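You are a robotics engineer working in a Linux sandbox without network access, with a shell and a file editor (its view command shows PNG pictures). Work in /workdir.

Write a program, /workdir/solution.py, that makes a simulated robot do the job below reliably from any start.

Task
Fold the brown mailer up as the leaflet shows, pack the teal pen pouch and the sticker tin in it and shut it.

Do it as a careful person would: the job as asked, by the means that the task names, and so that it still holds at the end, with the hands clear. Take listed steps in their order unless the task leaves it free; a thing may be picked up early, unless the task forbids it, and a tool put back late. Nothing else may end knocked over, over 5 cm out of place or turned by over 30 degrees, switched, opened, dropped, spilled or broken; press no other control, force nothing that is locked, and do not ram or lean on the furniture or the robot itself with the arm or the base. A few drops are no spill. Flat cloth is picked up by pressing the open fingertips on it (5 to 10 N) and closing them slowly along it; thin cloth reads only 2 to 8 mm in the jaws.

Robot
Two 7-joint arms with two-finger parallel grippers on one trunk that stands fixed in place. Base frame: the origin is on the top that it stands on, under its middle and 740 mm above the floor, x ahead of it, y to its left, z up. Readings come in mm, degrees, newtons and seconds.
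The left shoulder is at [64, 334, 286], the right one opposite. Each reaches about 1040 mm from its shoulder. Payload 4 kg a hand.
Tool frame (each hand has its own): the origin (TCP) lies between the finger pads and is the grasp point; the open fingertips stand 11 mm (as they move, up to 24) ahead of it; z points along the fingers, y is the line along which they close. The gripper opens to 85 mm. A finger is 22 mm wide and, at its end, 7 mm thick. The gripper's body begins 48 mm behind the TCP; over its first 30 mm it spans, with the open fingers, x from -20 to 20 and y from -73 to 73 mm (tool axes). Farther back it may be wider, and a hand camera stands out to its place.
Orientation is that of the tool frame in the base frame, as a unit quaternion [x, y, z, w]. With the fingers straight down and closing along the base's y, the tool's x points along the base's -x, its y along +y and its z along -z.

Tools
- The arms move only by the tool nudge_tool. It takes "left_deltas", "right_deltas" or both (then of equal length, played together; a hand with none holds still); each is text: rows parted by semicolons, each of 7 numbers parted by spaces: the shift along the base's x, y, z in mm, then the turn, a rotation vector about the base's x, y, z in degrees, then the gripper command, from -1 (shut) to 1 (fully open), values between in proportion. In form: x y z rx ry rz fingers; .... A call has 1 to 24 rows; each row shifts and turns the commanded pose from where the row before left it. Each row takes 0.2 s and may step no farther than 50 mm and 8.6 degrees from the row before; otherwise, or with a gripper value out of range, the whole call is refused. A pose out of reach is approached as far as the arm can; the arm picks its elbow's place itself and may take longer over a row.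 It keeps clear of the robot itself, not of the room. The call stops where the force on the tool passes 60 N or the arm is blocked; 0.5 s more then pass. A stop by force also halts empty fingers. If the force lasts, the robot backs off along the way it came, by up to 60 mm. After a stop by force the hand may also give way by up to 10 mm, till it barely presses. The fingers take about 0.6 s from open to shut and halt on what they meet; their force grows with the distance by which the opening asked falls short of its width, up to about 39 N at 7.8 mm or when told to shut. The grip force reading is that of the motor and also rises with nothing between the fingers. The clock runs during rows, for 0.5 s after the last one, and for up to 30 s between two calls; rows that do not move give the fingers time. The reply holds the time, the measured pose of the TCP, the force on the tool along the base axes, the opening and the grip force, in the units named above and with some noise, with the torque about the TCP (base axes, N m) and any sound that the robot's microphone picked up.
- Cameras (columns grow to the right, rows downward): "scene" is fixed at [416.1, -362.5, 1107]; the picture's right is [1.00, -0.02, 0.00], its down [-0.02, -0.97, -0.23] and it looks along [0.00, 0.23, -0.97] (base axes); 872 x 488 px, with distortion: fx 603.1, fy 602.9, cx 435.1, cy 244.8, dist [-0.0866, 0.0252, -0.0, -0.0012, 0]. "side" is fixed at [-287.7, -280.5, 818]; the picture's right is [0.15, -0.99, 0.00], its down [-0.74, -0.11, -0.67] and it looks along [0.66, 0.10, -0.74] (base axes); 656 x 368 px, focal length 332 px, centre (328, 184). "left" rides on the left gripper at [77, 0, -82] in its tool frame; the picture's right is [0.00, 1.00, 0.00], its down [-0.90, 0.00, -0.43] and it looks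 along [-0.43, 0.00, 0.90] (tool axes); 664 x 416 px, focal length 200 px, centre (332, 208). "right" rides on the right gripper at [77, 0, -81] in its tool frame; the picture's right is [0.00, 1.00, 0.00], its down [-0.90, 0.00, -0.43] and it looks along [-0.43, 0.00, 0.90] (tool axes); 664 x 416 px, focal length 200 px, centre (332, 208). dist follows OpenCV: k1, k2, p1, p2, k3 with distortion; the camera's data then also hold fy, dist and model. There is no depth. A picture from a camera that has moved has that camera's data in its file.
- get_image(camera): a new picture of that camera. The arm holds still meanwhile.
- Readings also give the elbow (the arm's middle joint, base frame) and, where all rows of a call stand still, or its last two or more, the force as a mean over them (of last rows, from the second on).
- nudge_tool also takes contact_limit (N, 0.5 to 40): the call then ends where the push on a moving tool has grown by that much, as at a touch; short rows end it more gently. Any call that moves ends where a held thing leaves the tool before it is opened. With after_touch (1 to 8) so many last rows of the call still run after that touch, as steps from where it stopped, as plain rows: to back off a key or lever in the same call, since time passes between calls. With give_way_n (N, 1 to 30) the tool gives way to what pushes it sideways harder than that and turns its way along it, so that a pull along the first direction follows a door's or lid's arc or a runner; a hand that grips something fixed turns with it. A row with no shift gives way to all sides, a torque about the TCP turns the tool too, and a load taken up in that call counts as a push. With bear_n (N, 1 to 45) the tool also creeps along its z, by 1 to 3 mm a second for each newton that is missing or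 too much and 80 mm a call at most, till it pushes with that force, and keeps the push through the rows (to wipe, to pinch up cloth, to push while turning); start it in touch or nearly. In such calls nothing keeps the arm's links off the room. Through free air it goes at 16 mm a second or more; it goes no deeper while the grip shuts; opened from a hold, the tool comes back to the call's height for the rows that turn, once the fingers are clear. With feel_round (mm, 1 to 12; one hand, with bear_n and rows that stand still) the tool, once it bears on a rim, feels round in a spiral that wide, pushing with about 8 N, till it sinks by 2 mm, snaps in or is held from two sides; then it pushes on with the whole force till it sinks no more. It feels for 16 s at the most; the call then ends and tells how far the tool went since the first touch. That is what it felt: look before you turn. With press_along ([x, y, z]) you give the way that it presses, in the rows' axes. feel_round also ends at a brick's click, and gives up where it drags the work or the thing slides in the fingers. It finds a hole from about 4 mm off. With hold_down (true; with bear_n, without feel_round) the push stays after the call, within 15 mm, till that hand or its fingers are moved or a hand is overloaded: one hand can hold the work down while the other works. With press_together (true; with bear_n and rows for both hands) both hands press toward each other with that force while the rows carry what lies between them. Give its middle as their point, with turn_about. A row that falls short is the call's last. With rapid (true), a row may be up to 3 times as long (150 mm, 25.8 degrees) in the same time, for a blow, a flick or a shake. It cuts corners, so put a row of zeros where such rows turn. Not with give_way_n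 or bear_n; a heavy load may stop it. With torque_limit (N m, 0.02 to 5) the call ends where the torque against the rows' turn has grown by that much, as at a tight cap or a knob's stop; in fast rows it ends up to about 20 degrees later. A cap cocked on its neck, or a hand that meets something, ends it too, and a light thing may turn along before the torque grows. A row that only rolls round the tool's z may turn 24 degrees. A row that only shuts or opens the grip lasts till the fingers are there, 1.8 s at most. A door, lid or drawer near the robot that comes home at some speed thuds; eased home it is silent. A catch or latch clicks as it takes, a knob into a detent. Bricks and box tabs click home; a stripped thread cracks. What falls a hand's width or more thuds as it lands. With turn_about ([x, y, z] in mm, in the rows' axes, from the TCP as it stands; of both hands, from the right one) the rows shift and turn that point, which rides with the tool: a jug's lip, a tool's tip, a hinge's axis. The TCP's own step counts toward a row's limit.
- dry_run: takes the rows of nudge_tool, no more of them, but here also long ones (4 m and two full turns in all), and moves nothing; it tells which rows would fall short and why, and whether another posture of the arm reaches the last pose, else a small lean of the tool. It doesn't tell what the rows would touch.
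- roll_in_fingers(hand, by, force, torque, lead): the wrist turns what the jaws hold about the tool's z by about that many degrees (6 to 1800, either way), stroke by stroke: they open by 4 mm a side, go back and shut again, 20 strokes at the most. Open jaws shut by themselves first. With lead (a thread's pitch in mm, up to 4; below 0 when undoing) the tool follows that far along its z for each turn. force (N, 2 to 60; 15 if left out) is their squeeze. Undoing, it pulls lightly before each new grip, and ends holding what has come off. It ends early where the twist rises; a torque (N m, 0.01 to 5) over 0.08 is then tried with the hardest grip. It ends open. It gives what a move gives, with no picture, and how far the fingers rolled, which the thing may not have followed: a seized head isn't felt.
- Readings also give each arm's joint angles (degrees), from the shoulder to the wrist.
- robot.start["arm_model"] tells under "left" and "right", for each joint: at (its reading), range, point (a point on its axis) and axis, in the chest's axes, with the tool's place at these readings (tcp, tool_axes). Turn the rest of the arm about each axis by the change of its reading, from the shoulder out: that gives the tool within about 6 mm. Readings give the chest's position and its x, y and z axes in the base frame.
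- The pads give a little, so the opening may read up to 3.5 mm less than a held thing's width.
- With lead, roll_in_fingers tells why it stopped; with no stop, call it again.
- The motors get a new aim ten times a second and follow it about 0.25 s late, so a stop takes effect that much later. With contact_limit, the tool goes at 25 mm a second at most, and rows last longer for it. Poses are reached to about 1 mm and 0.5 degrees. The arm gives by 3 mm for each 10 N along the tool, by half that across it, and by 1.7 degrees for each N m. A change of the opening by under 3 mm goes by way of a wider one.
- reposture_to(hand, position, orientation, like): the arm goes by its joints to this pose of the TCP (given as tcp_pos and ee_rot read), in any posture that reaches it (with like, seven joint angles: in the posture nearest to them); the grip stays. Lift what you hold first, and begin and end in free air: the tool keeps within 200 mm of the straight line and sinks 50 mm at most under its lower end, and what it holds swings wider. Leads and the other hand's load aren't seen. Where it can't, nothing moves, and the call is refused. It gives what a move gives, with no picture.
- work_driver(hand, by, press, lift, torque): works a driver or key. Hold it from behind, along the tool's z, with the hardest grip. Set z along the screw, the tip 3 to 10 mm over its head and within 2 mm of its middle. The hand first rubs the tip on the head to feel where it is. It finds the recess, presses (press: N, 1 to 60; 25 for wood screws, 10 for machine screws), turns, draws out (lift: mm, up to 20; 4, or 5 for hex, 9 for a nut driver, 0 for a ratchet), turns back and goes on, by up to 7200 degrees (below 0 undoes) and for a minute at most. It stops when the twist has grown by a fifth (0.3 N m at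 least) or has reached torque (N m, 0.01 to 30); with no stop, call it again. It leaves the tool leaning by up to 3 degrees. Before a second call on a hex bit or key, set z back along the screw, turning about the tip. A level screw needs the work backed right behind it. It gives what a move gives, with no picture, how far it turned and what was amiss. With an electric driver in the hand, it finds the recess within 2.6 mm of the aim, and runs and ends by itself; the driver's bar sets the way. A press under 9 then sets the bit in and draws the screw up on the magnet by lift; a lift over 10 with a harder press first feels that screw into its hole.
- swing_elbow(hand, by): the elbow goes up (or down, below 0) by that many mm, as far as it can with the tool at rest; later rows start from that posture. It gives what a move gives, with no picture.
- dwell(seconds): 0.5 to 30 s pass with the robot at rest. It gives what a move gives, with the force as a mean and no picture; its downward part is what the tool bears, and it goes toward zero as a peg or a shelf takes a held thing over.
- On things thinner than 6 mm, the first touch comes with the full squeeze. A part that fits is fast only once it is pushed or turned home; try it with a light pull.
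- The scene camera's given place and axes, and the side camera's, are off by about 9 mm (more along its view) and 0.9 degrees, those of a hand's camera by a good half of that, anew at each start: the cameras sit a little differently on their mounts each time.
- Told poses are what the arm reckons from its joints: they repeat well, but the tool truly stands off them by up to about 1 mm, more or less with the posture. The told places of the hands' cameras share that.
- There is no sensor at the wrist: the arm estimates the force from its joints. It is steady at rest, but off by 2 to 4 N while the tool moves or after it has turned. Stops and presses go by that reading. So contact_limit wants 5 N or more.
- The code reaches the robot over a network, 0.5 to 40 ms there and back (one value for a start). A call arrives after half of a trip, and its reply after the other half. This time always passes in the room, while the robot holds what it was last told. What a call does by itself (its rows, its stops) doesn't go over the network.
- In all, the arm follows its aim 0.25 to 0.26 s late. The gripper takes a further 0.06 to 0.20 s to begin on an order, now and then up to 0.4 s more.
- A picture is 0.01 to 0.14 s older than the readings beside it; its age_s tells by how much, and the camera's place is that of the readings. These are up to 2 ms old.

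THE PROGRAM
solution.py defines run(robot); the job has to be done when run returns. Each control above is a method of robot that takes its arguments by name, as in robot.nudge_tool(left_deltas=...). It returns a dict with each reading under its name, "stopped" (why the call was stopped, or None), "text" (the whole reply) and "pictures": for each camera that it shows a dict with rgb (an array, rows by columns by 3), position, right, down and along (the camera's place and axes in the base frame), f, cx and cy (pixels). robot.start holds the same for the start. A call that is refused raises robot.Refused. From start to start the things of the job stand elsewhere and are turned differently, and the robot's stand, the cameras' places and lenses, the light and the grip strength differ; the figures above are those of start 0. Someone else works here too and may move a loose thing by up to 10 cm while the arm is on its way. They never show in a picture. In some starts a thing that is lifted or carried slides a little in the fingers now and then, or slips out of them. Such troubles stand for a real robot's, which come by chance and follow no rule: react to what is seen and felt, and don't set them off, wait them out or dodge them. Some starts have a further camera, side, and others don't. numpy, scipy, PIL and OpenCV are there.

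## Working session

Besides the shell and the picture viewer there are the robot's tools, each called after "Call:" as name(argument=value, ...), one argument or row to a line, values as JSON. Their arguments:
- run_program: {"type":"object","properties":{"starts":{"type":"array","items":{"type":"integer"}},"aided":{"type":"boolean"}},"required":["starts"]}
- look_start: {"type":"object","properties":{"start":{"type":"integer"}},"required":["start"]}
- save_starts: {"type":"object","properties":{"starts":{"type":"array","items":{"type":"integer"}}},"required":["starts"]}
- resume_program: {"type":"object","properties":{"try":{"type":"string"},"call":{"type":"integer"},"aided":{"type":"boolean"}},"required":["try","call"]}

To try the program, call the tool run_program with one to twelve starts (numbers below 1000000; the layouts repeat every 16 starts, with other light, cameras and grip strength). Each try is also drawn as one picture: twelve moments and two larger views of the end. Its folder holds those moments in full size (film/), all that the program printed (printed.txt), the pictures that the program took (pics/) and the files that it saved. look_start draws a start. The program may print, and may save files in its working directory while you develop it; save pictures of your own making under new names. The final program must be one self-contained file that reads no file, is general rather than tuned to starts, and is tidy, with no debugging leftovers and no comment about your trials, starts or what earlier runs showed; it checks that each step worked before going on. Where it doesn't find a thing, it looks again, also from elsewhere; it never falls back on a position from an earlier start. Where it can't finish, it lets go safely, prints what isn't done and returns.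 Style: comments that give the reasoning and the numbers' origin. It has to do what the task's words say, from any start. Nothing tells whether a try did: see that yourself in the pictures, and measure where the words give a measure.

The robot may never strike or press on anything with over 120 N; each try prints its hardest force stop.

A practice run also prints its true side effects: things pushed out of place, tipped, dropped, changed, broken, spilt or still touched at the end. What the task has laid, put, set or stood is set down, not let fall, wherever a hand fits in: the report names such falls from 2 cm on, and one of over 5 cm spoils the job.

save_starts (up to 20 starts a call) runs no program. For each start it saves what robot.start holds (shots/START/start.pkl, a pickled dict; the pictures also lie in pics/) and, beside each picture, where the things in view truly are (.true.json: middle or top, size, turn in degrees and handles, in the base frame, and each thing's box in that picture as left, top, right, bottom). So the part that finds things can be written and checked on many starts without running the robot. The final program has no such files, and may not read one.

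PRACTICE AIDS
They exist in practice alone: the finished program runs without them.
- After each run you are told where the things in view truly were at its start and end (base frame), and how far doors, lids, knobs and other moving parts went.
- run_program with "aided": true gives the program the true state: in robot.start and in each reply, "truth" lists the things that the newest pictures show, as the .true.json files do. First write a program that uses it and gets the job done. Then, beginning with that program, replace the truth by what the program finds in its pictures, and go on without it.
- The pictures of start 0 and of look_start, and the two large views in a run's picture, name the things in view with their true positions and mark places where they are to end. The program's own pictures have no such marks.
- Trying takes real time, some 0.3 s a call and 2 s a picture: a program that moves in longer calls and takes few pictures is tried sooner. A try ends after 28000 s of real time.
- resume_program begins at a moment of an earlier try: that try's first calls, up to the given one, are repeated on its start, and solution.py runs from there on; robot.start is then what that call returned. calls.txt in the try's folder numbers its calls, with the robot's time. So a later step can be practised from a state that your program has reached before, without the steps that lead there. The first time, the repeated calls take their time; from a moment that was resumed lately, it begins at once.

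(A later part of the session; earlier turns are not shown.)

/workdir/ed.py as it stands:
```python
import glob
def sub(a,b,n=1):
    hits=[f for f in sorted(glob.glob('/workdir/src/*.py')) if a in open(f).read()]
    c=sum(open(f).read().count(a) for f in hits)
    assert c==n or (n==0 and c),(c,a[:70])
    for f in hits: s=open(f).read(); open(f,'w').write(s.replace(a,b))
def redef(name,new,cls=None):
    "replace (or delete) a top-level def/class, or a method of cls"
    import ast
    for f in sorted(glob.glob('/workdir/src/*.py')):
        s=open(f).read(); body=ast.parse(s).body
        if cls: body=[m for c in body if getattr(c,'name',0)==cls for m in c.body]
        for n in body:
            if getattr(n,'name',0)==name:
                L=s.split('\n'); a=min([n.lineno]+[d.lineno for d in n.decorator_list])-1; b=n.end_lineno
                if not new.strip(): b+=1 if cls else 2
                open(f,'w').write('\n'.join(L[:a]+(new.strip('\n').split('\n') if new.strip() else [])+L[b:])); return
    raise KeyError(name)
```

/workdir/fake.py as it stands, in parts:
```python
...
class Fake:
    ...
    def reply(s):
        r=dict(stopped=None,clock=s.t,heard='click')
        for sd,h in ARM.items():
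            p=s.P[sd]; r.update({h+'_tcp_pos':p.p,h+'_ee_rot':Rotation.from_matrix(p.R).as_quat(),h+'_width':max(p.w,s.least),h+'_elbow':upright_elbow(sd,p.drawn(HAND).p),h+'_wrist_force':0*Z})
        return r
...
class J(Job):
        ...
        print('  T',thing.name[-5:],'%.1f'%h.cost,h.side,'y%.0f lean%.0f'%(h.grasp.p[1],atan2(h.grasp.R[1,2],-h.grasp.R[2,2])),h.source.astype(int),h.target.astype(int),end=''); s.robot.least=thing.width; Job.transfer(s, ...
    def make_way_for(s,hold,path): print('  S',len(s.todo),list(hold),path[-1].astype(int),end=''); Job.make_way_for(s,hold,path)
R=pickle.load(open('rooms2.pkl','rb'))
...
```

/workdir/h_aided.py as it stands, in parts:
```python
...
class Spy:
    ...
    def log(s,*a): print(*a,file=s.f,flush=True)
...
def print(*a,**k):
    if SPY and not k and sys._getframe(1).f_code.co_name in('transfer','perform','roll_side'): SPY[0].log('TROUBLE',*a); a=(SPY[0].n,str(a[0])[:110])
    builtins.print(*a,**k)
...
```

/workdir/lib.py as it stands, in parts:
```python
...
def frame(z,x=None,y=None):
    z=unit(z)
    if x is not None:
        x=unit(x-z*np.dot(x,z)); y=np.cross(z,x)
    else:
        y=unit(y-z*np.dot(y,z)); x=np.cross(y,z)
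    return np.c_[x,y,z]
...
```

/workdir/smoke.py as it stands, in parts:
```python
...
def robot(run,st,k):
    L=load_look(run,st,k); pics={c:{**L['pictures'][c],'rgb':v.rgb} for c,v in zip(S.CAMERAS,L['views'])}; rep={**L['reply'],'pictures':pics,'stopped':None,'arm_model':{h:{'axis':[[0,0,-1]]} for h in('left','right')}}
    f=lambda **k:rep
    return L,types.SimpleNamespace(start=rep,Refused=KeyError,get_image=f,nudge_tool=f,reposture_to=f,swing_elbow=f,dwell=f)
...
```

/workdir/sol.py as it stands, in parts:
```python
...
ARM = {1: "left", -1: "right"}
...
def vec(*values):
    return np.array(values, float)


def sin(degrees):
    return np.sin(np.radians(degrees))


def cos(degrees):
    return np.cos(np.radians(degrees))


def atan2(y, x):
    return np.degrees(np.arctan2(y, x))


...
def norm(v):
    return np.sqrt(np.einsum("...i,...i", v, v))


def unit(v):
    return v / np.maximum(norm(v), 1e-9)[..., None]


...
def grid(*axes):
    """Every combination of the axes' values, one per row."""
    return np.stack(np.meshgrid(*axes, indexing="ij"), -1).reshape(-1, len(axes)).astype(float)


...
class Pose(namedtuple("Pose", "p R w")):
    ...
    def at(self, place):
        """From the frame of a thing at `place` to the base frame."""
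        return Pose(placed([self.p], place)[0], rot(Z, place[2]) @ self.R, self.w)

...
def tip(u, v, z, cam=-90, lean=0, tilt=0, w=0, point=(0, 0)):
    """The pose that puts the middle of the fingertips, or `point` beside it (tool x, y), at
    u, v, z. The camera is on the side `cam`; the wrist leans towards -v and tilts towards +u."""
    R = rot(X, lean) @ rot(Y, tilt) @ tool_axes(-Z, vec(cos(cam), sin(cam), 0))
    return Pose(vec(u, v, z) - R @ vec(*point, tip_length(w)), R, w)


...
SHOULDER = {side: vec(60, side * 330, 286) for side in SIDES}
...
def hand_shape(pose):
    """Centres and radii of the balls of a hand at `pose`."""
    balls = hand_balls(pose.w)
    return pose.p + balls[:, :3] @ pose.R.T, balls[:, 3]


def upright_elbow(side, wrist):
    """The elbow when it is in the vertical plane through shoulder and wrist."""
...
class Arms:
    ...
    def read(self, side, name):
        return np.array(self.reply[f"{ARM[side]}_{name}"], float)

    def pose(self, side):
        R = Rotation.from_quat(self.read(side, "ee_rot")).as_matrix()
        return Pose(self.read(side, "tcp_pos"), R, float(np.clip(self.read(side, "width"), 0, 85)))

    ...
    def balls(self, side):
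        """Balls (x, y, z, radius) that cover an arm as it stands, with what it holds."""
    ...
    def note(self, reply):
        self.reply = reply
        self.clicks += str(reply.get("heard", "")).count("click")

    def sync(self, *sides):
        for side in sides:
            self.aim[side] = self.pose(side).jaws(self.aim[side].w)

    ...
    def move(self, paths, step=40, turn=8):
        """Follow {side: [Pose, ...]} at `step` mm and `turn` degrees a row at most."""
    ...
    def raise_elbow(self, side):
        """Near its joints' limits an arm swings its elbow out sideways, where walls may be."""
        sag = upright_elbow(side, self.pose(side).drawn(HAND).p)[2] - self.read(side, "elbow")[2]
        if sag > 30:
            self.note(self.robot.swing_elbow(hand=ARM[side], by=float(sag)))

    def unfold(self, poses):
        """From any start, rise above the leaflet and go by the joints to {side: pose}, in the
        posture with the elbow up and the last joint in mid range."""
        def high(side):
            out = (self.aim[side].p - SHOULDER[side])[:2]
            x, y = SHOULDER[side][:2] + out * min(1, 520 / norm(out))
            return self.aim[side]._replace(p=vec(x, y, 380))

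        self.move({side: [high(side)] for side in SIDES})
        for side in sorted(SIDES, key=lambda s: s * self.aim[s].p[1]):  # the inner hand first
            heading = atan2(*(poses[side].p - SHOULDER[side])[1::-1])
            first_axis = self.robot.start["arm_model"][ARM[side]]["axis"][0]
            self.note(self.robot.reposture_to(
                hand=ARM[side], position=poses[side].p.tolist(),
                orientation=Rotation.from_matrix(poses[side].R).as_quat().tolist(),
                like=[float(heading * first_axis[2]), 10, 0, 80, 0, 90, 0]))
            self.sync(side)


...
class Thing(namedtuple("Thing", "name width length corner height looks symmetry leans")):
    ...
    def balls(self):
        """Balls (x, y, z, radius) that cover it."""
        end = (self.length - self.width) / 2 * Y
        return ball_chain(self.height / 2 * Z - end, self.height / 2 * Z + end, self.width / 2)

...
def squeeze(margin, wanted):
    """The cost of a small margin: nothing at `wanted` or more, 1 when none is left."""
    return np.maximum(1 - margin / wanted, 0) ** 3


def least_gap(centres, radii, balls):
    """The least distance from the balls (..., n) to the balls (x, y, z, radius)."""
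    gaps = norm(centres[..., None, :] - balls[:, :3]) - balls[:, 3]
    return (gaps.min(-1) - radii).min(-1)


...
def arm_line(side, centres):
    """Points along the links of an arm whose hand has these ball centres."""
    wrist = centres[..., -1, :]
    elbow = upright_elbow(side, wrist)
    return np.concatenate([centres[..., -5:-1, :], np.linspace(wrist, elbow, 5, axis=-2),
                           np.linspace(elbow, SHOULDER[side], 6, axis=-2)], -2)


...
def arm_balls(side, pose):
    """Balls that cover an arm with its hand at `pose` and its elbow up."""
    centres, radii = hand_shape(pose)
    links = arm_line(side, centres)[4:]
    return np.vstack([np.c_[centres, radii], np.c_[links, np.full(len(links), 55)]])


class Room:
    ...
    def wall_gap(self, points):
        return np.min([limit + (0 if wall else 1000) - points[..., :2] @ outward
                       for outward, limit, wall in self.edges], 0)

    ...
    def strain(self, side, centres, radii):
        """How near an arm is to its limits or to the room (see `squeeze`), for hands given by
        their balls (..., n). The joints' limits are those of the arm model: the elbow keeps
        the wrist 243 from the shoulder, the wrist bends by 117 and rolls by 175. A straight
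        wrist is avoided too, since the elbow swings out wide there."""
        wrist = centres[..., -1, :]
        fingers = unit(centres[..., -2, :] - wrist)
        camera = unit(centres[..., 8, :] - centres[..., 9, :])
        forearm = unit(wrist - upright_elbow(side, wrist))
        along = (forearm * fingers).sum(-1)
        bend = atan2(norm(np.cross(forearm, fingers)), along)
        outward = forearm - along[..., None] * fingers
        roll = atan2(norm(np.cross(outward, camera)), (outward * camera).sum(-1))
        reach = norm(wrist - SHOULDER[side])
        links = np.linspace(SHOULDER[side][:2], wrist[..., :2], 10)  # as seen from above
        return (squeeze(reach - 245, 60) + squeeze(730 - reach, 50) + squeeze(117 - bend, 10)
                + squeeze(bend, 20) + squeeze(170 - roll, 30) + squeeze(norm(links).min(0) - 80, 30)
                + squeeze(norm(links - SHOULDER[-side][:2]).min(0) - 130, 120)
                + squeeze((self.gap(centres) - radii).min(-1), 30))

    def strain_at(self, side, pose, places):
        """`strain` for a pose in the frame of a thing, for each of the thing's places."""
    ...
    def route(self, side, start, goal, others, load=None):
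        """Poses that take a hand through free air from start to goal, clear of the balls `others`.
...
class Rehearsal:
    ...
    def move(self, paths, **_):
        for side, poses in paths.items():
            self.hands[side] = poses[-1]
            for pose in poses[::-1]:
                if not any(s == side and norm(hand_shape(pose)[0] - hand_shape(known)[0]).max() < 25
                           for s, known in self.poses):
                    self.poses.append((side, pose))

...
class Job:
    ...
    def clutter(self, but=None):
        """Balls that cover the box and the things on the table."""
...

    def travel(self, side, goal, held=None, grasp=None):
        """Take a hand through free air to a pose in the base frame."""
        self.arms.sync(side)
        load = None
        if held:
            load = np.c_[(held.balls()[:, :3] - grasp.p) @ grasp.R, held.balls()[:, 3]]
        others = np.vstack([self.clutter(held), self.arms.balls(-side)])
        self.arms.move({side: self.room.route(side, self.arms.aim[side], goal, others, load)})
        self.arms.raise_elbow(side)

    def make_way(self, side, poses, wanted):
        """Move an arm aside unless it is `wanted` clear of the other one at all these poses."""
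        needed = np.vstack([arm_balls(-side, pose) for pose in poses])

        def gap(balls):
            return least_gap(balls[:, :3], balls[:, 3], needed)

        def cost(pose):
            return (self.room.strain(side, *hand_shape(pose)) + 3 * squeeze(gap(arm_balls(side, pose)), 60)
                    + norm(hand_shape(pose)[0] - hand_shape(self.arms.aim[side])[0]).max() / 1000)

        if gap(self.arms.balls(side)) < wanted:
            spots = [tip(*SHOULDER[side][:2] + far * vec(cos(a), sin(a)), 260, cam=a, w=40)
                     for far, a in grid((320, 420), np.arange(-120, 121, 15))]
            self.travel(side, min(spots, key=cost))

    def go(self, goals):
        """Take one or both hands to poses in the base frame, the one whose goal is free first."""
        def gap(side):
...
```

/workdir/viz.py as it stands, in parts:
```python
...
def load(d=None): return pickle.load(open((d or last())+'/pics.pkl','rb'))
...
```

View /workdir/runs/040_start14/film.png

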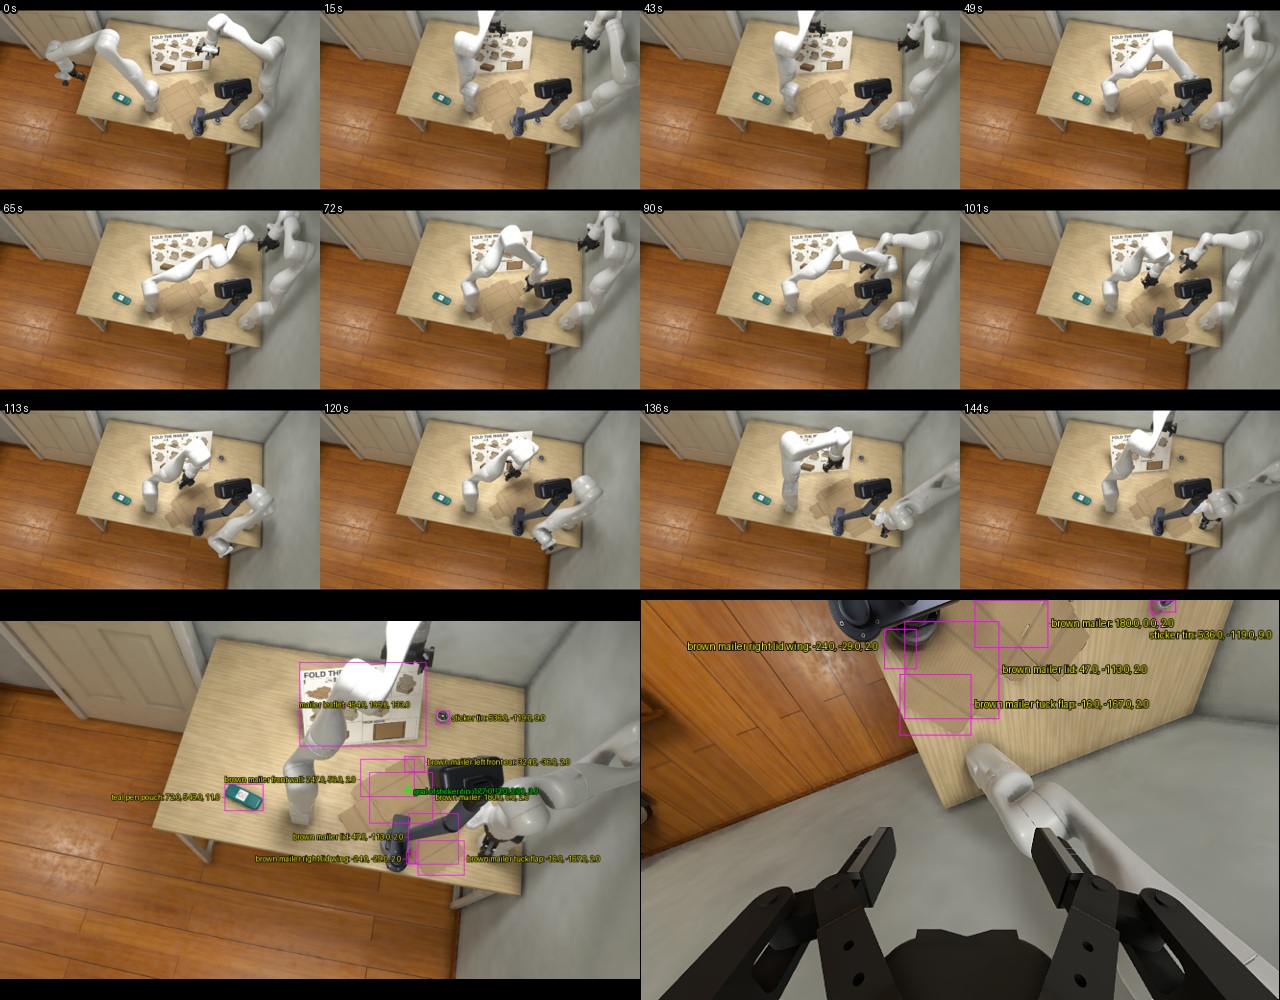

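```bash
cd /workdir && python3 - <<'E'
import glob,re
for f in sorted(glob.glob('runs/03[6-9]_*/log.txt')+glob.glob('runs/040_*/log.txt')):
    seq=[]
    for l in open(f):
        if l[0].isdigit() and l.split()[2].endswith('>slide'): seq.append(l)
        elif seq:
            if seq[0].count('*')==2: print(f[5:-8],seq[0].split()[0],len(seq),' | '.join(' '.join('z%s F%s'%m for m in re.findall(r'\[\S+ \S+ (\S+)\] F\[(.*?)\]',s)) for s in seq[1:-2]),re.findall(r'moved \d+',l))
            seq=[]
E
W=200 ./lg 040 8 300 330 | cut -c1-260
```

```text
036_start0 12 6 z0 F-1 2 -0 z2 F0 -6 1 | z0 F-3 3 2 z3 F2 -2 2 | z0 F-3 1 1 z3 F3 -1 4 ['moved 3']
036_start10 12 5 z2 F5 1 0 z2 F-5 0 -4 | z1 F3 1 0 z2 F-4 1 -4 ['moved 2']
036_start12 27 5 z2 F7 -0 1 z2 F-5 -3 4 | z2 F4 -4 -0 z2 F-3 -1 3 ['moved 1']
036_start3 28 5 z2 F-3 -0 -0 z0 F-2 5 2 | z2 F-1 0 -0 z0 F-1 3 2 ['moved 0']
036_start7 26 5 z2 F8 -0 -1 z1 F-8 -1 0 | z1 F4 -1 -3 z1 F-7 2 0 ['moved 1']
040_start1 27 6 z1 F12 -1 5 z1 F-9 -2 -1 | z1 F6 -4 3 z1 F-6 3 3 | z1 F9 -3 4 z1 F-7 -1 0 ['moved 2']
040_start109 33 6 z0 F10 4 -0 z1 F-9 -3 -2 | z1 F5 0 -3 z1 F-5 3 -0 | z-0 F9 1 -1 z1 F-7 -3 -4 ['moved 2']
040_start11 72 6 z1 F6 -3 5 z1 F-6 -1 1 | z1 F-1 -6 -2 z1 F-3 4 1 | z1 F3 -6 4 z1 F-4 1 1 ['moved 3']
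040_start14 30 6 z0 F0 4 2 z2 F-4 -4 4 | z0 F3 1 2 z4 F-1 1 10 | z0 F1 3 2 z2 F-5 0 4 ['moved 66']
040_start14 47 5 z1 F-0 -8 -1 z1 F3 8 -1 | z1 F-1 -5 2 z2 F5 8 -1 ['moved 1']
040_start2 26 6 z2 F-6 -5 -3 z1 F3 8 1 | z2 F-3 -2 -3 z1 F1 4 3 | z2 F-11 -2 -5 z2 F6 5 1 ['moved 2']
040_start5 26 5 z0 F7 3 -2 z2 F-6 1 4 | z0 F6 6 -3 z3 F-2 -2 5 ['moved 1']
040_start6 27 5 z3 F6 1 1 z2 F-7 -0 -1 | z3 F6 -2 1 z2 F-4 1 -1 ['moved 2']
040_start8 44 5 z1 F10 1 5 z1 F-10 -1 1 | z0 F5 0 2 z1 F-7 3 3 ['moved 2']
040_start9 31 6 z-0 F9 4 6 z2 F-6 -1 -1 | z0 F4 2 3 z1 F-4 3 -1 | z-0 F10 2 2 z1 F-5 -1 -0 ['moved 1']
300 494s transfer>put l*[1 2 20] F[-2 3 1] w57 r[-173 -70 260] F[-2 -1 -0] w40
301 496s transfer>put l*[0 -23 103] F[-1 3 2] w57 r[-173 -70 260] F[-1 -2 -0] w40
LOOK 39 [285 140  91] moved 4 err [ 0.  -0.4  0.1] 
LOOK 40 [285 140  91] moved 1 err [ 0.3 -0.1  0.1] 
===== pack the sticker tin
PLAN +1[285 140  90] +1 +1[288   0  90] +1
311 501s go>travel l*[140 -9 130] F[-1 4 2] w0 r[-174 -70 260] F[-2 -1 -0] w40
312 503s go>travel l[139 -9 129] F[-1 4 2] w0 r*[-140 -10 130] F[-1 -1 1] w0
LOOK 41 [283 140  91] moved 2 err [-1.7 -0.9  0.2] 
TRANSFER r tin 0.0 1 y0 lean0 [152 614  30] [281 139  90]
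316 507s pick>travel l*[407 41 95] F[-1 3 2] w0 r[-139 -12 130] F[-1 -2 -0] w0 | left hand out of reach, approached as fa: row 12 (row 12: joint 1 at its end (1 is at the shoulder); short by 28.0 mm a
TROUBLE sticker tin: left hand out of reach, approached as far as the arm can: row 12 (row 12: joint 1 at its end (1 is at the shoulder); short by 28.0 mm and 6.0 degrees)
317 508s transfer>let_go l*[407 41 95] F[-1 3 3] w24 r[-139 -12 130] F[-1 -2 0] w0
318 509s transfer>let_go l*[407 39 165] F[-2 3 4] w24 r[-139 -12 130] F[-2 -1 0] w0
LOOK 43 [283 139  91] moved 1 err [-2.  -1.3 -0.1] 
TRANSFER r tin 0.0 1 y0 lean0 [152 615  30] [280 139  90]
325 510s pick>travel l*[426 60 143] F[-3 2 1] w24 r[-139 -13 130] F[-2 -1 -0] w0 | left hand out of reach, approached as fa: row 2 (row 2: joint 1 at its end (1 is at the shoulder); short by 13.0 mm a
326 512s pick>travel l*[427 59 143] F[-2 4 3] w24 r*[-139 -13 130] F[-2 -1 -0] w0 | left hand out of reach, approached as fa: row 2 (row 2: joint 1 at its end (1 is at the shoulder); short by 35.0 mm 
TROUBLE sticker tin: left hand out of reach, approached as far as the arm can: row 2 (row 2: joint 1 at its end (1 is at the shoulder); short by 35.0 mm and 5.0 degrees)
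327 513s transfer>let_go l*[427 59 146] F[-2 4 3] w48 r[-139 -13 130] F[-2 -1 -0] w0
328 514s transfer>let_go l*[426 58 216] F[-3 3 2] w48 r[-139 -13 130] F[-2 -1 -1] w0
LOOK 45 [283 139  91] moved 0 err [-2.1 -1.3 -0.1] 
TRANSFER r tin 0.0 1 y0 lean0 [153 614  30] [280 139  90]
```

```bash
cd /workdir && python3 - <<'E'
import pickle,glob,numpy as np
for s in (0,2,8,9,14):
    d=pickle.load(open(f'shots/{s}/start.pkl','rb'))
    for h in('left','right'): print(s,h,d['arm_model'][h]['range'],d[h+'_joint angles'])
for k in (1,5,20,30,39,41,43,45,47,49,51,53):
    r=pickle.load(open('runs/040_start8/look%02d.pkl'%k,'rb'))['reply']; print(k,r['left_joint angles'],r['left_tcp_pos'],r['left_elbow'],r['right_joint angles'])
E
grep -h "out of reach" runs/03[6-9]*/log.txt runs/040*/log.txt | sed 's/ l[\*\[].*| / /' | cut -c1-200 | head -20
```

```text
0 left [[-175.0, 175.0], [-126.0, 126.0], [-175.0, 175.0], [2.0, 145.0], [-175.0, 175.0], [-117.0, 117.0], [-175.0, 175.0]] [42.0, 22.5, -4.3, 91.2, 1.8, 66.4, 133.4]
0 right [[-175.0, 175.0], [-126.0, 126.0], [-175.0, 175.0], [2.0, 145.0], [-175.0, 175.0], [-117.0, 117.0], [-175.0, 175.0]] [16.1, 10.8, 47.3, 94.6, -8.1, 78.1, -147.6]
2 left [[-175.0, 175.0], [-126.0, 126.0], [-175.0, 175.0], [2.0, 145.0], [-175.0, 175.0], [-117.0, 117.0], [-175.0, 175.0]] [-16.2, 27.8, 25.1, 84.4, -12.1, 70.5, -137.3]
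2 right [[-175.0, 175.0], [-126.0, 126.0], [-175.0, 175.0], [2.0, 145.0], [-175.0, 175.0], [-117.0, 117.0], [-175.0, 175.0]] [45.1, 24.1, -2.2, 88.8, 1.0, 67.2, 132.7]
8 left [[-175.0, 175.0], [-126.0, 126.0], [-175.0, 175.0], [2.0, 145.0], [-175.0, 175.0], [-117.0, 117.0], [-175.0, 175.0]] [-60.2, 32.9, -93.1, 93.5, 32.9, 88.7, 145.7]
8 right [[-175.0, 175.0], [-126.0, 126.0], [-175.0, 175.0], [2.0, 145.0], [-175.0, 175.0], [-117.0, 117.0], [-175.0, 175.0]] [41.4, 19.3, -3.8, 86.5, 1.3, 74.2, 134.6]
9 left [[-175.0, 175.0], [-126.0, 126.0], [-175.0, 175.0], [2.0, 145.0], [-175.0, 175.0], [-117.0, 117.0], [-175.0, 175.0]] [36.5, 47.6, -9.2, 34.9, 6.7, 97.9, 138.2]
9 right [[-175.0, 175.0], [-126.0, 126.0], [-175.0, 175.0], [2.0, 145.0], [-175.0, 175.0], [-117.0, 117.0], [-175.0, 175.0]] [-60.0, 24.5, 18.2, 81.5, -7.7, 75.2, -101.3]
14 left [[-175.0, 175.0], [-126.0, 126.0], [-175.0, 175.0], [2.0, 145.0], [-175.0, 175.0], [-117.0, 117.0], [-175.0, 175.0]] [-83.1, 25.3, 9.8, 87.1, -4.5, 68.0, -86.3]
14 right [[-175.0, 175.0], [-126.0, 126.0], [-175.0, 175.0], [2.0, 145.0], [-175.0, 175.0], [-117.0, 117.0], [-175.0, 175.0]] [48.7, 25.8, -0.6, 83.0, 0.3, 71.2, 130.8]
1 [6.2, 2.1, -6.1, 87.2, 0.1, 90.9, -12.2] [380.1, 259.8, 400.7] [75.0, 334.1, 706.0] [28.1, 1.4, 16.4, 88.0, -0.2, 90.6, -11.7]
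5 [-38.5, 24.3, 3.5, 130.4, 41.2, 43.5, 37.1] [158.0, 610.0, 117.2] [192.0, 441.8, 668.9] [27.8, 3.3, 14.0, 107.9, -1.1, 69.0, 1.4]
20 [38.0, 14.4, 7.5, 129.7, -3.3, 36.1, -27.9] [305.7, 176.0, 129.4] [145.9, 270.0, 693.0] [59.1, 25.2, 9.7, 111.4, -5.9, 43.5, -46.3]
30 [29.2, 16.0, 12.9, 130.3, -8.5, 41.9, -10.0] [294.9, 235.8, 123.2] [164.8, 278.0, 689.9] [38.5, 27.3, -17.4, 103.8, 4.7, 53.1, -57.3]
39 [-116.5, -21.6, -141.1, 125.2, -21.4, 39.6, -100.4] [310.4, 140.1, 122.2] [116.1, 181.1, 676.0] [35.3, 17.5, -12.9, 90.8, 4.1, 72.3, -3.9]
41 [-145.3, -10.6, -146.8, 130.3, -8.2, 46.4, 3.6] [294.3, 280.1, 153.3] [117.1, 269.8, 698.9] [47.1, 26.1, -5.6, 104.0, -1.6, 53.0, -50.4]
43 [-168.7, -45.0, -76.4, 122.6, -43.5, 75.4, 148.8] [239.0, 546.2, 189.3] [353.9, 260.8, 578.8] [47.1, 26.1, -5.6, 104.0, -1.6, 53.0, -50.3]
45 [-166.2, -32.1, -77.4, 117.2, -31.7, 72.6, 144.8] [220.5, 564.4, 237.0] [280.1, 264.9, 638.9] [47.1, 26.1, -5.6, 104.0, -1.6, 53.0, -50.3]
47 [-165.1, -25.8, -76.5, 112.8, -25.4, 74.2, 145.5] [204.2, 578.0, 269.5] [240.1, 272.0, 662.0] [47.1, 26.1, -5.6, 104.0, -1.6, 53.0, -50.3]
49 [-162.8, -18.6, -77.5, 109.7, -18.5, 74.1, 143.0] [191.5, 588.3, 291.2] [191.2, 279.1, 683.0] [47.1, 26.1, -5.6, 104.0, -1.6, 53.0, -50.3]
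51 [-159.3, -13.4, -77.4, 107.7, -13.2, 74.1, 140.1] [182.2, 595.2, 305.0] [153.0, 284.1, 694.2] [47.1, 26.1, -5.6, 104.0, -1.6, 53.0, -50.3]
53 [3.3, 25.8, -44.7, 125.9, 29.0, 39.0, -69.2] [306.3, 138.7, 114.5] [238.9, 327.0, 667.0] [47.1, 26.1, -5.6, 104.0, -1.6, 52.9, -50.3]
474 752s recover>let_go right hand out of reach, approached as f: row 1 (row 1: the arm can't take that pose from this posture; short by 0.0 mm and 3.0 degrees)
316 507s pick>travel left hand out of reach, approached as fa: row 12 (row 12: joint 1 at its end (1 is at the shoulder); short by 28.0 mm and 6.0 degrees)
TROUBLE sticker tin: left hand out of reach, approached as far as the arm can: row 12 (row 12: joint 1 at its end (1 is at the shoulder); short by 28.0 mm and 6.0 degrees)
325 510s pick>travel left hand out of reach, approached as fa: row 2 (row 2: joint 1 at its end (1 is at the shoulder); short by 13.0 mm and 2.0 degrees)
326 512s pick>travel left hand out of reach, approached as fa: row 2 (row 2: joint 1 at its end (1 is at the shoulder); short by 35.0 mm and 5.0 degrees)
TROUBLE sticker tin: left hand out of reach, approached as far as the arm can: row 2 (row 2: joint 1 at its end (1 is at the shoulder); short by 35.0 mm and 5.0 degrees)
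335 516s pick>travel left hand out of reach, approached as fa: row 2 (row 2: joint 1 at its end (1 is at the shoulder); short by 11.0 mm and 1.0 degrees)
336 518s pick>travel left hand out of reach, approached as fa: row 2 (row 2: joint 1 at its end (1 is at the shoulder); short by 37.0 mm and 3.0 degrees)
TROUBLE sticker tin: left hand out of reach, approached as far as the arm can: row 2 (row 2: joint 1 at its end (1 is at the shoulder); short by 37.0 mm and 3.0 degrees)
345 522s pick>travel left hand out of reach, approached as fa: row 2 (row 2: joint 1 at its end (1 is at the shoulder); short by 11.0 mm and 1.0 degrees)
346 522s pick>travel left hand out of reach, approached as fa: row 2 (row 2: joint 1 at its end (1 is at the shoulder); short by 40.0 mm and 3.0 degrees)
TROUBLE sticker tin: left hand out of reach, approached as far as the arm can: row 2 (row 2: joint 1 at its end (1 is at the shoulder); short by 40.0 mm and 3.0 degrees)
355 526s pick>travel left hand out of reach, approached as fa: row 2 (row 2: joint 1 at its end (1 is at the shoulder); short by 9.0 mm and 1.0 degrees)
356 527s pick>travel left hand out of reach, approached as fa: row 2 (row 2: joint 1 at its end (1 is at the shoulder); short by 41.0 mm and 2.0 degrees)
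TROUBLE sticker tin: left hand out of reach, approached as far as the arm can: row 2 (row 2: joint 1 at its end (1 is at the shoulder); short by 41.0 mm and 2.0 degrees)
```

```bash
cd /workdir && python3 - <<'E'
from ed import *
sub('''        forearm = unit(wrist - upright_elbow(side, wrist))
''','''        elbow = upright_elbow(side, wrist)
        forearm = unit(wrist - elbow)
''')
sub('''                + squeeze((self.gap(centres) - radii).min(-1), 30))
''','''                + squeeze((self.gap(centres) - radii).min(-1), 30)
                + squeeze(self.wall_gap(elbow) - 60, 40))
''')
sub('''            heading = atan2(*(poses[side].p - SHOULDER[side])[1::-1])
            first_axis = self.robot.start["arm_model"][ARM[side]]["axis"][0]
            self.note(self.robot.reposture_to(
                hand=ARM[side], position=poses[side].p.tolist(),
                orientation=Rotation.from_matrix(poses[side].R).as_quat().tolist(),
                like=[float(heading * first_axis[2]), 10, 0, 80, 0, 90, 0]))
            self.sync(side)
''','''            self.untwist(side, poses[side])
''')
sub('''    def unfold(self, poses):
        """From any start, rise above the leaflet and go by the joints to {side: pose}, in the
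        posture with the elbow up and the last joint in mid range."""
''','''    def twisted(self, side):
        """An upper arm that passes upright may roll half a turn, which leaves joints near their ends."""
        return abs(self.read(side, "joint angles")[[2, 4]]).max() > 100

    def untwist(self, side, pose):
        """Go by the joints to a pose in free air, with the elbow up and the rolls in mid range."""
        heading = atan2(*(pose.p - SHOULDER[side])[1::-1])
        first_axis = self.robot.start["arm_model"][ARM[side]]["axis"][0]
        self.note(self.robot.reposture_to(
            hand=ARM[side], position=pose.p.tolist(),
            orientation=Rotation.from_matrix(pose.R).as_quat().tolist(),
            like=[float(heading * first_axis[2]), 10, 0, 80, 0, 90, 0]))
        self.sync(side)

    def unfold(self, poses):
        """From any start, rise above the leaflet and go to {side: pose} in a good posture."""
''')
redef('travel','''
    def travel(self, side, goal, held=None, grasp=None):
        """Take a hand through free air to a pose in the base frame."""
        def go_to(pose):
            self.arms.move({side: self.room.route(side, self.arms.aim[side], pose, others, load)})

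        self.arms.sync(side)
        others, load = np.vstack([self.clutter(held), self.arms.balls(-side)]), None
        if held:
            load = np.c_[(held.balls()[:, :3] - grasp.p) @ grasp.R, held.balls()[:, 3]]
        elif self.arms.twisted(side):
            spot = self.roomy_spot(side, 390, self.arms.balls(-side), 200)
            go_to(spot)
            self.arms.untwist(side, spot)
        go_to(goal)
        self.arms.raise_elbow(side)

    def roomy_spot(self, side, height, balls, wanted):
        """An easy pose near by, at which an arm is `wanted` clear of these balls if it can be."""
        def cost(pose):
            shape, arm = hand_shape(pose), arm_balls(side, pose)
            gap = min(least_gap(arm[:, :3], arm[:, 3], balls), (self.room.gap(shape[0]) - shape[1]).min())
            return (self.room.strain(side, *shape) + 3 * squeeze(gap, wanted)
                    + norm(shape[0] - hand_shape(self.arms.aim[side])[0]).max() / 1000)

        return min((tip(*SHOULDER[side][:2] + far * vec(cos(a), sin(a)), height, cam=a, w=40)
                    for far, a in grid((350, 420), np.arange(-120, 121, 15))), key=cost)
''',cls='Job')
redef('make_way','''
    def make_way(self, side, poses, wanted):
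        """Move an arm aside unless it is `wanted` clear of the other one at all these poses."""
        needed, arm = np.vstack([arm_balls(-side, pose) for pose in poses]), self.arms.balls(side)
        if least_gap(arm[:, :3], arm[:, 3], needed) < wanted:
            self.travel(side, self.roomy_spot(side, 260, needed, 60))
''',cls='Job')
s=open('fake.py').read()
s=s.replace("h+'_wrist_force':0*Z}","h+'_wrist_force':0*Z,h+'_joint angles':np.zeros(7)}")
s=s.replace("list(hold),path[-1].astype(int),end='')","*['%+d%s>%s'%(k,*[v[1].at(p).p[:2].astype(int) for p in path[[0,-1]]]) for k,v in hold.items() if len(hold)>1],path[-1].astype(int),end='')")
open('fake.py','w').write(s)
E
./mk h_aided.py; (python3 fake.py 0 1 2 3 4 5 6 7 > /tmp/f1 & python3 fake.py 8 9 10 11 12 13 14 15 > /tmp/f2; wait; cat /tmp/f1 /tmp/f2 | sed 's/  */ /g; s/\[ /[/g')
```

```text
== 0 S 12 -1[600 -242]>[502 -85] +1[338 -77]>[248 -262] [424 -236 37] S 12 +1[590 -198]>[491 -25] -1[357 -401]>[508 -334] [420 -180 90] T pouch 0.4 1 y-10 lean30 [18 -120 90] [150 -85 150] T pouch 0.0 -1 y-4 lean12 [150 -85 150] [418 -180 180] T r tin 0.1 -1 y-9 lean25 [822 -46 269] [418 -180 90] S 3 [324 -160 100]
 516s sim, 20s cpu {'gap perform>fold_back_ear': -3.0, 'strain bend_side>lift_flap>sweep': 9.7, 'strain roll_side>bend_side>lift_flap': 2.5, 'strain fold_other_side>roll_side>bend_side': 1.8}
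== 1 T r tin 0.4 -1 y-0 lean0 [260 86 59] [325 300 270] S 12 +1[235 -5]>[384 87] -1[412 -258]>[437 -216] [324 -80 100] S 7 [324 -160 100] T pouch 0.0 -1 y-4 lean12 [182 -568 -44] [322 -160 190] T r tin 0.0 1 y-4 lean12 [325 300 380] [322 -160 100]
 505s sim, 15s cpu {'gap perform>fold_back_ear': -3.0}
== 2 T pouch 0.1 1 y0 lean0 [652 155 64] [675 90 150] T r tin 0.9 -1 y10 lean-30 [17 133 267] [570 -50 0] S 12 -1[150 -64]>[111 225] +1[238 348]>[527 298] [408 240 100] S 9 [408 240 80] T pouch 0.0 1 y0 lean0 [675 90 150] [406 240 170] S 4 [324 160 80] T r tin 0.0 -1 y0 lean0 [570 -50 90] [322 160 80]
 511s sim, 20s cpu {'strain perform>prepare>slide': 1.1, 'gap perform>fold_back_ear': -3.0}
== 3 T pouch 0.3 -1 y-10 lean30 [265 -399 144] [325 -540 0] S 12 -1[264 93]>[229 101] +1[370 32]>[348 130] [324 -80 100] S 7 [324 -160 100] T pouch 0.0 -1 y0 lean0 [325 -540 0] [322 -160 190] T r tin 0.3 -1 y-9 lean25 [62 220 35] [322 -160 100]
 501s sim, 15s cpu {'gap perform>fold_back_ear': -3.0}
== 4 T pouch 0.2 -1 y-5 lean15 [267 -419 74] [325 -540 0] S 12 +1[348 93]>[375 86] -1[266 -204]>[437 -216] [324 -80 100] S 7 [324 -160 100] T pouch 0.0 -1 y0 lean0 [325 -540 0] [322 -160 190] T r tin 0.3 -1 y-9 lean25 [101 224 38] [322 -160 100]
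 485s sim, 15s cpu {'gap perform>fold_back_ear': -3.0}
== 5 T pouch 0.5 -1 y-10 lean30 [196 -263 156] [290 -540 300] S 12 +1[352 117]>[375 86] -1[229 -166]>[437 -216] [324 -80 100] S 7 [324 -160 100] T pouch 0.0 -1 y0 lean0 [290 -540 300] [322 -160 190] T r tin 0.1 1 y-9 lean25 [214 285 69] [322 -160 100]
 490s sim, 16s cpu {'gap perform>fold_back_ear': -3.0}
== 6 T r tin 1.0 1 y-10 lean30 [80 234 13] [290 510 30] S 12 +1[315 182]>[399 75] -1[342 -125]>[294 -215] [264 -40 70] S 10 [288 80 90] S 8 [252 40 50] S 6 [288 140 90] T pouch 0.3 -1 y-10 lean30 [196 -338 74] [290 -295 180] T pouch 0.2 1 y0 lean0 [290 -295 360] [286 140 180] T r tin 0.0 1 y0 lean0 [290 510 30] [286 140 90] S 2 [288 0 90]
 553s sim, 16s cpu {'gap perform>fold_back_ear': -3.0}
== 7 S 12 +1[284 161]>[399 75] -1[263 -146]>[294 -215] [264 -40 70] S 10 [288 80 90] T r tin 0.4 1 y-10 lean30 [226 372 55] [255 580 90] S 8 [252 40 50] S 6 [288 140 90] T pouch 0.5 -1 y-45 lean30 [8 -208 254] [150 -120 90] T pouch 0.1 1 y0 lean0 [150 -120 90] [286 140 180] T r tin 0.0 1 y0 lean0 [255 580 90] [286 140 90] S 2 [288 0 90]
 553s sim, 16s cpu {'gap perform>fold_back_ear': -3.0}
== 8 T pouch 2.2 1 y-45 lean30 [155 -310 189] [290 -470 180] T r tin 0.5 1 y-10 lean30 [214 342 62] [255 580 60] S 12 +1[213 252]>[399 75] -1[349 -25]>[294 -215] [264 -40 70] S 10 [288 80 90] S 8 [252 40 50] S 6 [288 140 90] T pouch 0.0 -1 y-4 lean12 [290 -470 360] [286 140 180] T r tin 0.0 1 y0 lean0 [255 580 60] [286 140 90] S 2 [288 0 90]
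 565s sim, 18s cpu {'strain pick>travel>go_to': 2.1, 'strain transfer>transfer>pick': 2.1, 'strain put>travel>go_to': 1.9, 'strain perform>prepare>slide': 0.9, 'gap perform>fold_back_ear': -3.0}
== 9 T r tin 0.7 -1 y-0 lean0 [109 46 69] [325 -505 330] S 12 +1[192 -33]>[311 151] -1[311 -62]>[424 102] [300 -60 70] S 10 [300 -40 110] S 7 [312 -160 100] T pouch 0.0 -1 y0 lean0 [206 -594 34] [310 -160 190] T r tin 0.0 -1 y0 lean0 [325 -505 330] [310 -160 100]
 521s sim, 17s cpu {'strain reach>travel>go_to': 1.7, 'strain perform>prepare>slide': 1.7, 'gap perform>fold_back_ear': -3.0}
== 10 S 12 +1[280 115]>[396 87] -1[333 -188]>[449 -216] [336 -80 100] S 7 [324 -160 100] T pouch 0.7 1 y10 lean-30 [231 -424 -42] [325 -470 0] T pouch 0.0 -1 y0 lean0 [325 -470 0] [322 -160 190] T r tin 0.1 1 y-9 lean25 [217 341 94] [322 -160 100]
 486s sim, 15s cpu {'gap perform>fold_back_ear': -3.0}
== 11 T r tin 0.9 -1 y5 lean-15 [145 171 203] [325 -575 150] S 12 +1[268 23]>[384 87] -1[399 -256]>[437 -216] [324 -80 100] S 7 [324 -160 100] T pouch 0.3 -1 y-4 lean12 [228 -517 -48] [322 -160 190] T r tin 0.0 -1 y0 lean0 [325 -575 150] [322 -160 100]
 499s sim, 15s cpu {'gap perform>fold_back_ear': -3.0}
== 12 T pouch 1.4 1 y5 lean-15 [200 -290 11] [290 545 210] T r tin 0.4 1 y-5 lean15 [254 371 100] [185 650 60] S 12 +1[274 -79]>[297 -282] -1[388 -32]>[419 -269] [324 -80 100] S 7 [324 -160 100] T pouch 0.0 1 y0 lean0 [290 545 210] [322 -160 10] T r tin 0.0 1 y0 lean0 [185 650 380] [322 -160 100]
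 513s sim, 17s cpu {'gap perform>fold_back_ear': -3.0}
== 13 T r tin 0.8 -1 y-0 lean0 [120 110 75] [325 -505 90] S 12 +1[278 21]>[375 86] -1[350 -278]>[437 -216] [324 -80 100] S 7 [324 -160 100] T pouch 0.0 -1 y0 lean0 [177 -606 -32] [322 -160 190] T r tin 0.0 -1 y0 lean0 [325 -505 90] [322 -160 100]
 491s sim, 16s cpu {'gap perform>fold_back_ear': -3.0}
== 14 T r tin 0.6 1 y5 lean-15 [37 -133 -82] [500 -120 90] S 12 +1[-124 16]>[-160 -234] -1[214 269]>[59 126] [29 -2 150] S 12 +1[-160 -234]>[-145 15] -1[59 126]>[276 -6] [147 -41 89] S 12 -1[-147 -82]>[-126 -29] +1[275 -88]>[285 -120] [170 -48 77] S 12 +1[150 146]>[244 132] -1[272 128]>[354 78] [204 -60 60] S 11 [336 -80 100] S 9 [312 -60 110] S 7 [288 -100 90] T pouch 0.1 1 y-4 lean12 [72 545 164] [286 -100 180] T r tin 0.0 -1 y0 lean0 [500 -120 90] [286 -100 90] S 3 [372 -200 90] S 2 [288 -160 90]
 607s sim, 27s cpu {'strain reach>travel>go_to': 11.5, 'gap perform>fold_back_ear': -3.0, 'strain perform>fold_wings>pinch': 0.9, 'strain perform>fold_wings': 1.0}
== 15 T r tin 0.1 1 y-5 lean15 [270 236 99] [290 300 120] T pouch 1.5 1 y40 lean-15 [186 -298 10] [290 545 210] T r tin 0.4 1 y-5 lean15 [290 300 120] [290 335 60] S 11 [348 0 90] S 7 [324 -160 100] T pouch 0.0 1 y0 lean0 [290 545 390] [322 -160 10] T r tin 0.0 1 y-4 lean12 [290 335 90] [322 -160 100]
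 515s sim, 16s cpu {'gap perform>fold_back_ear': -3.0}
```

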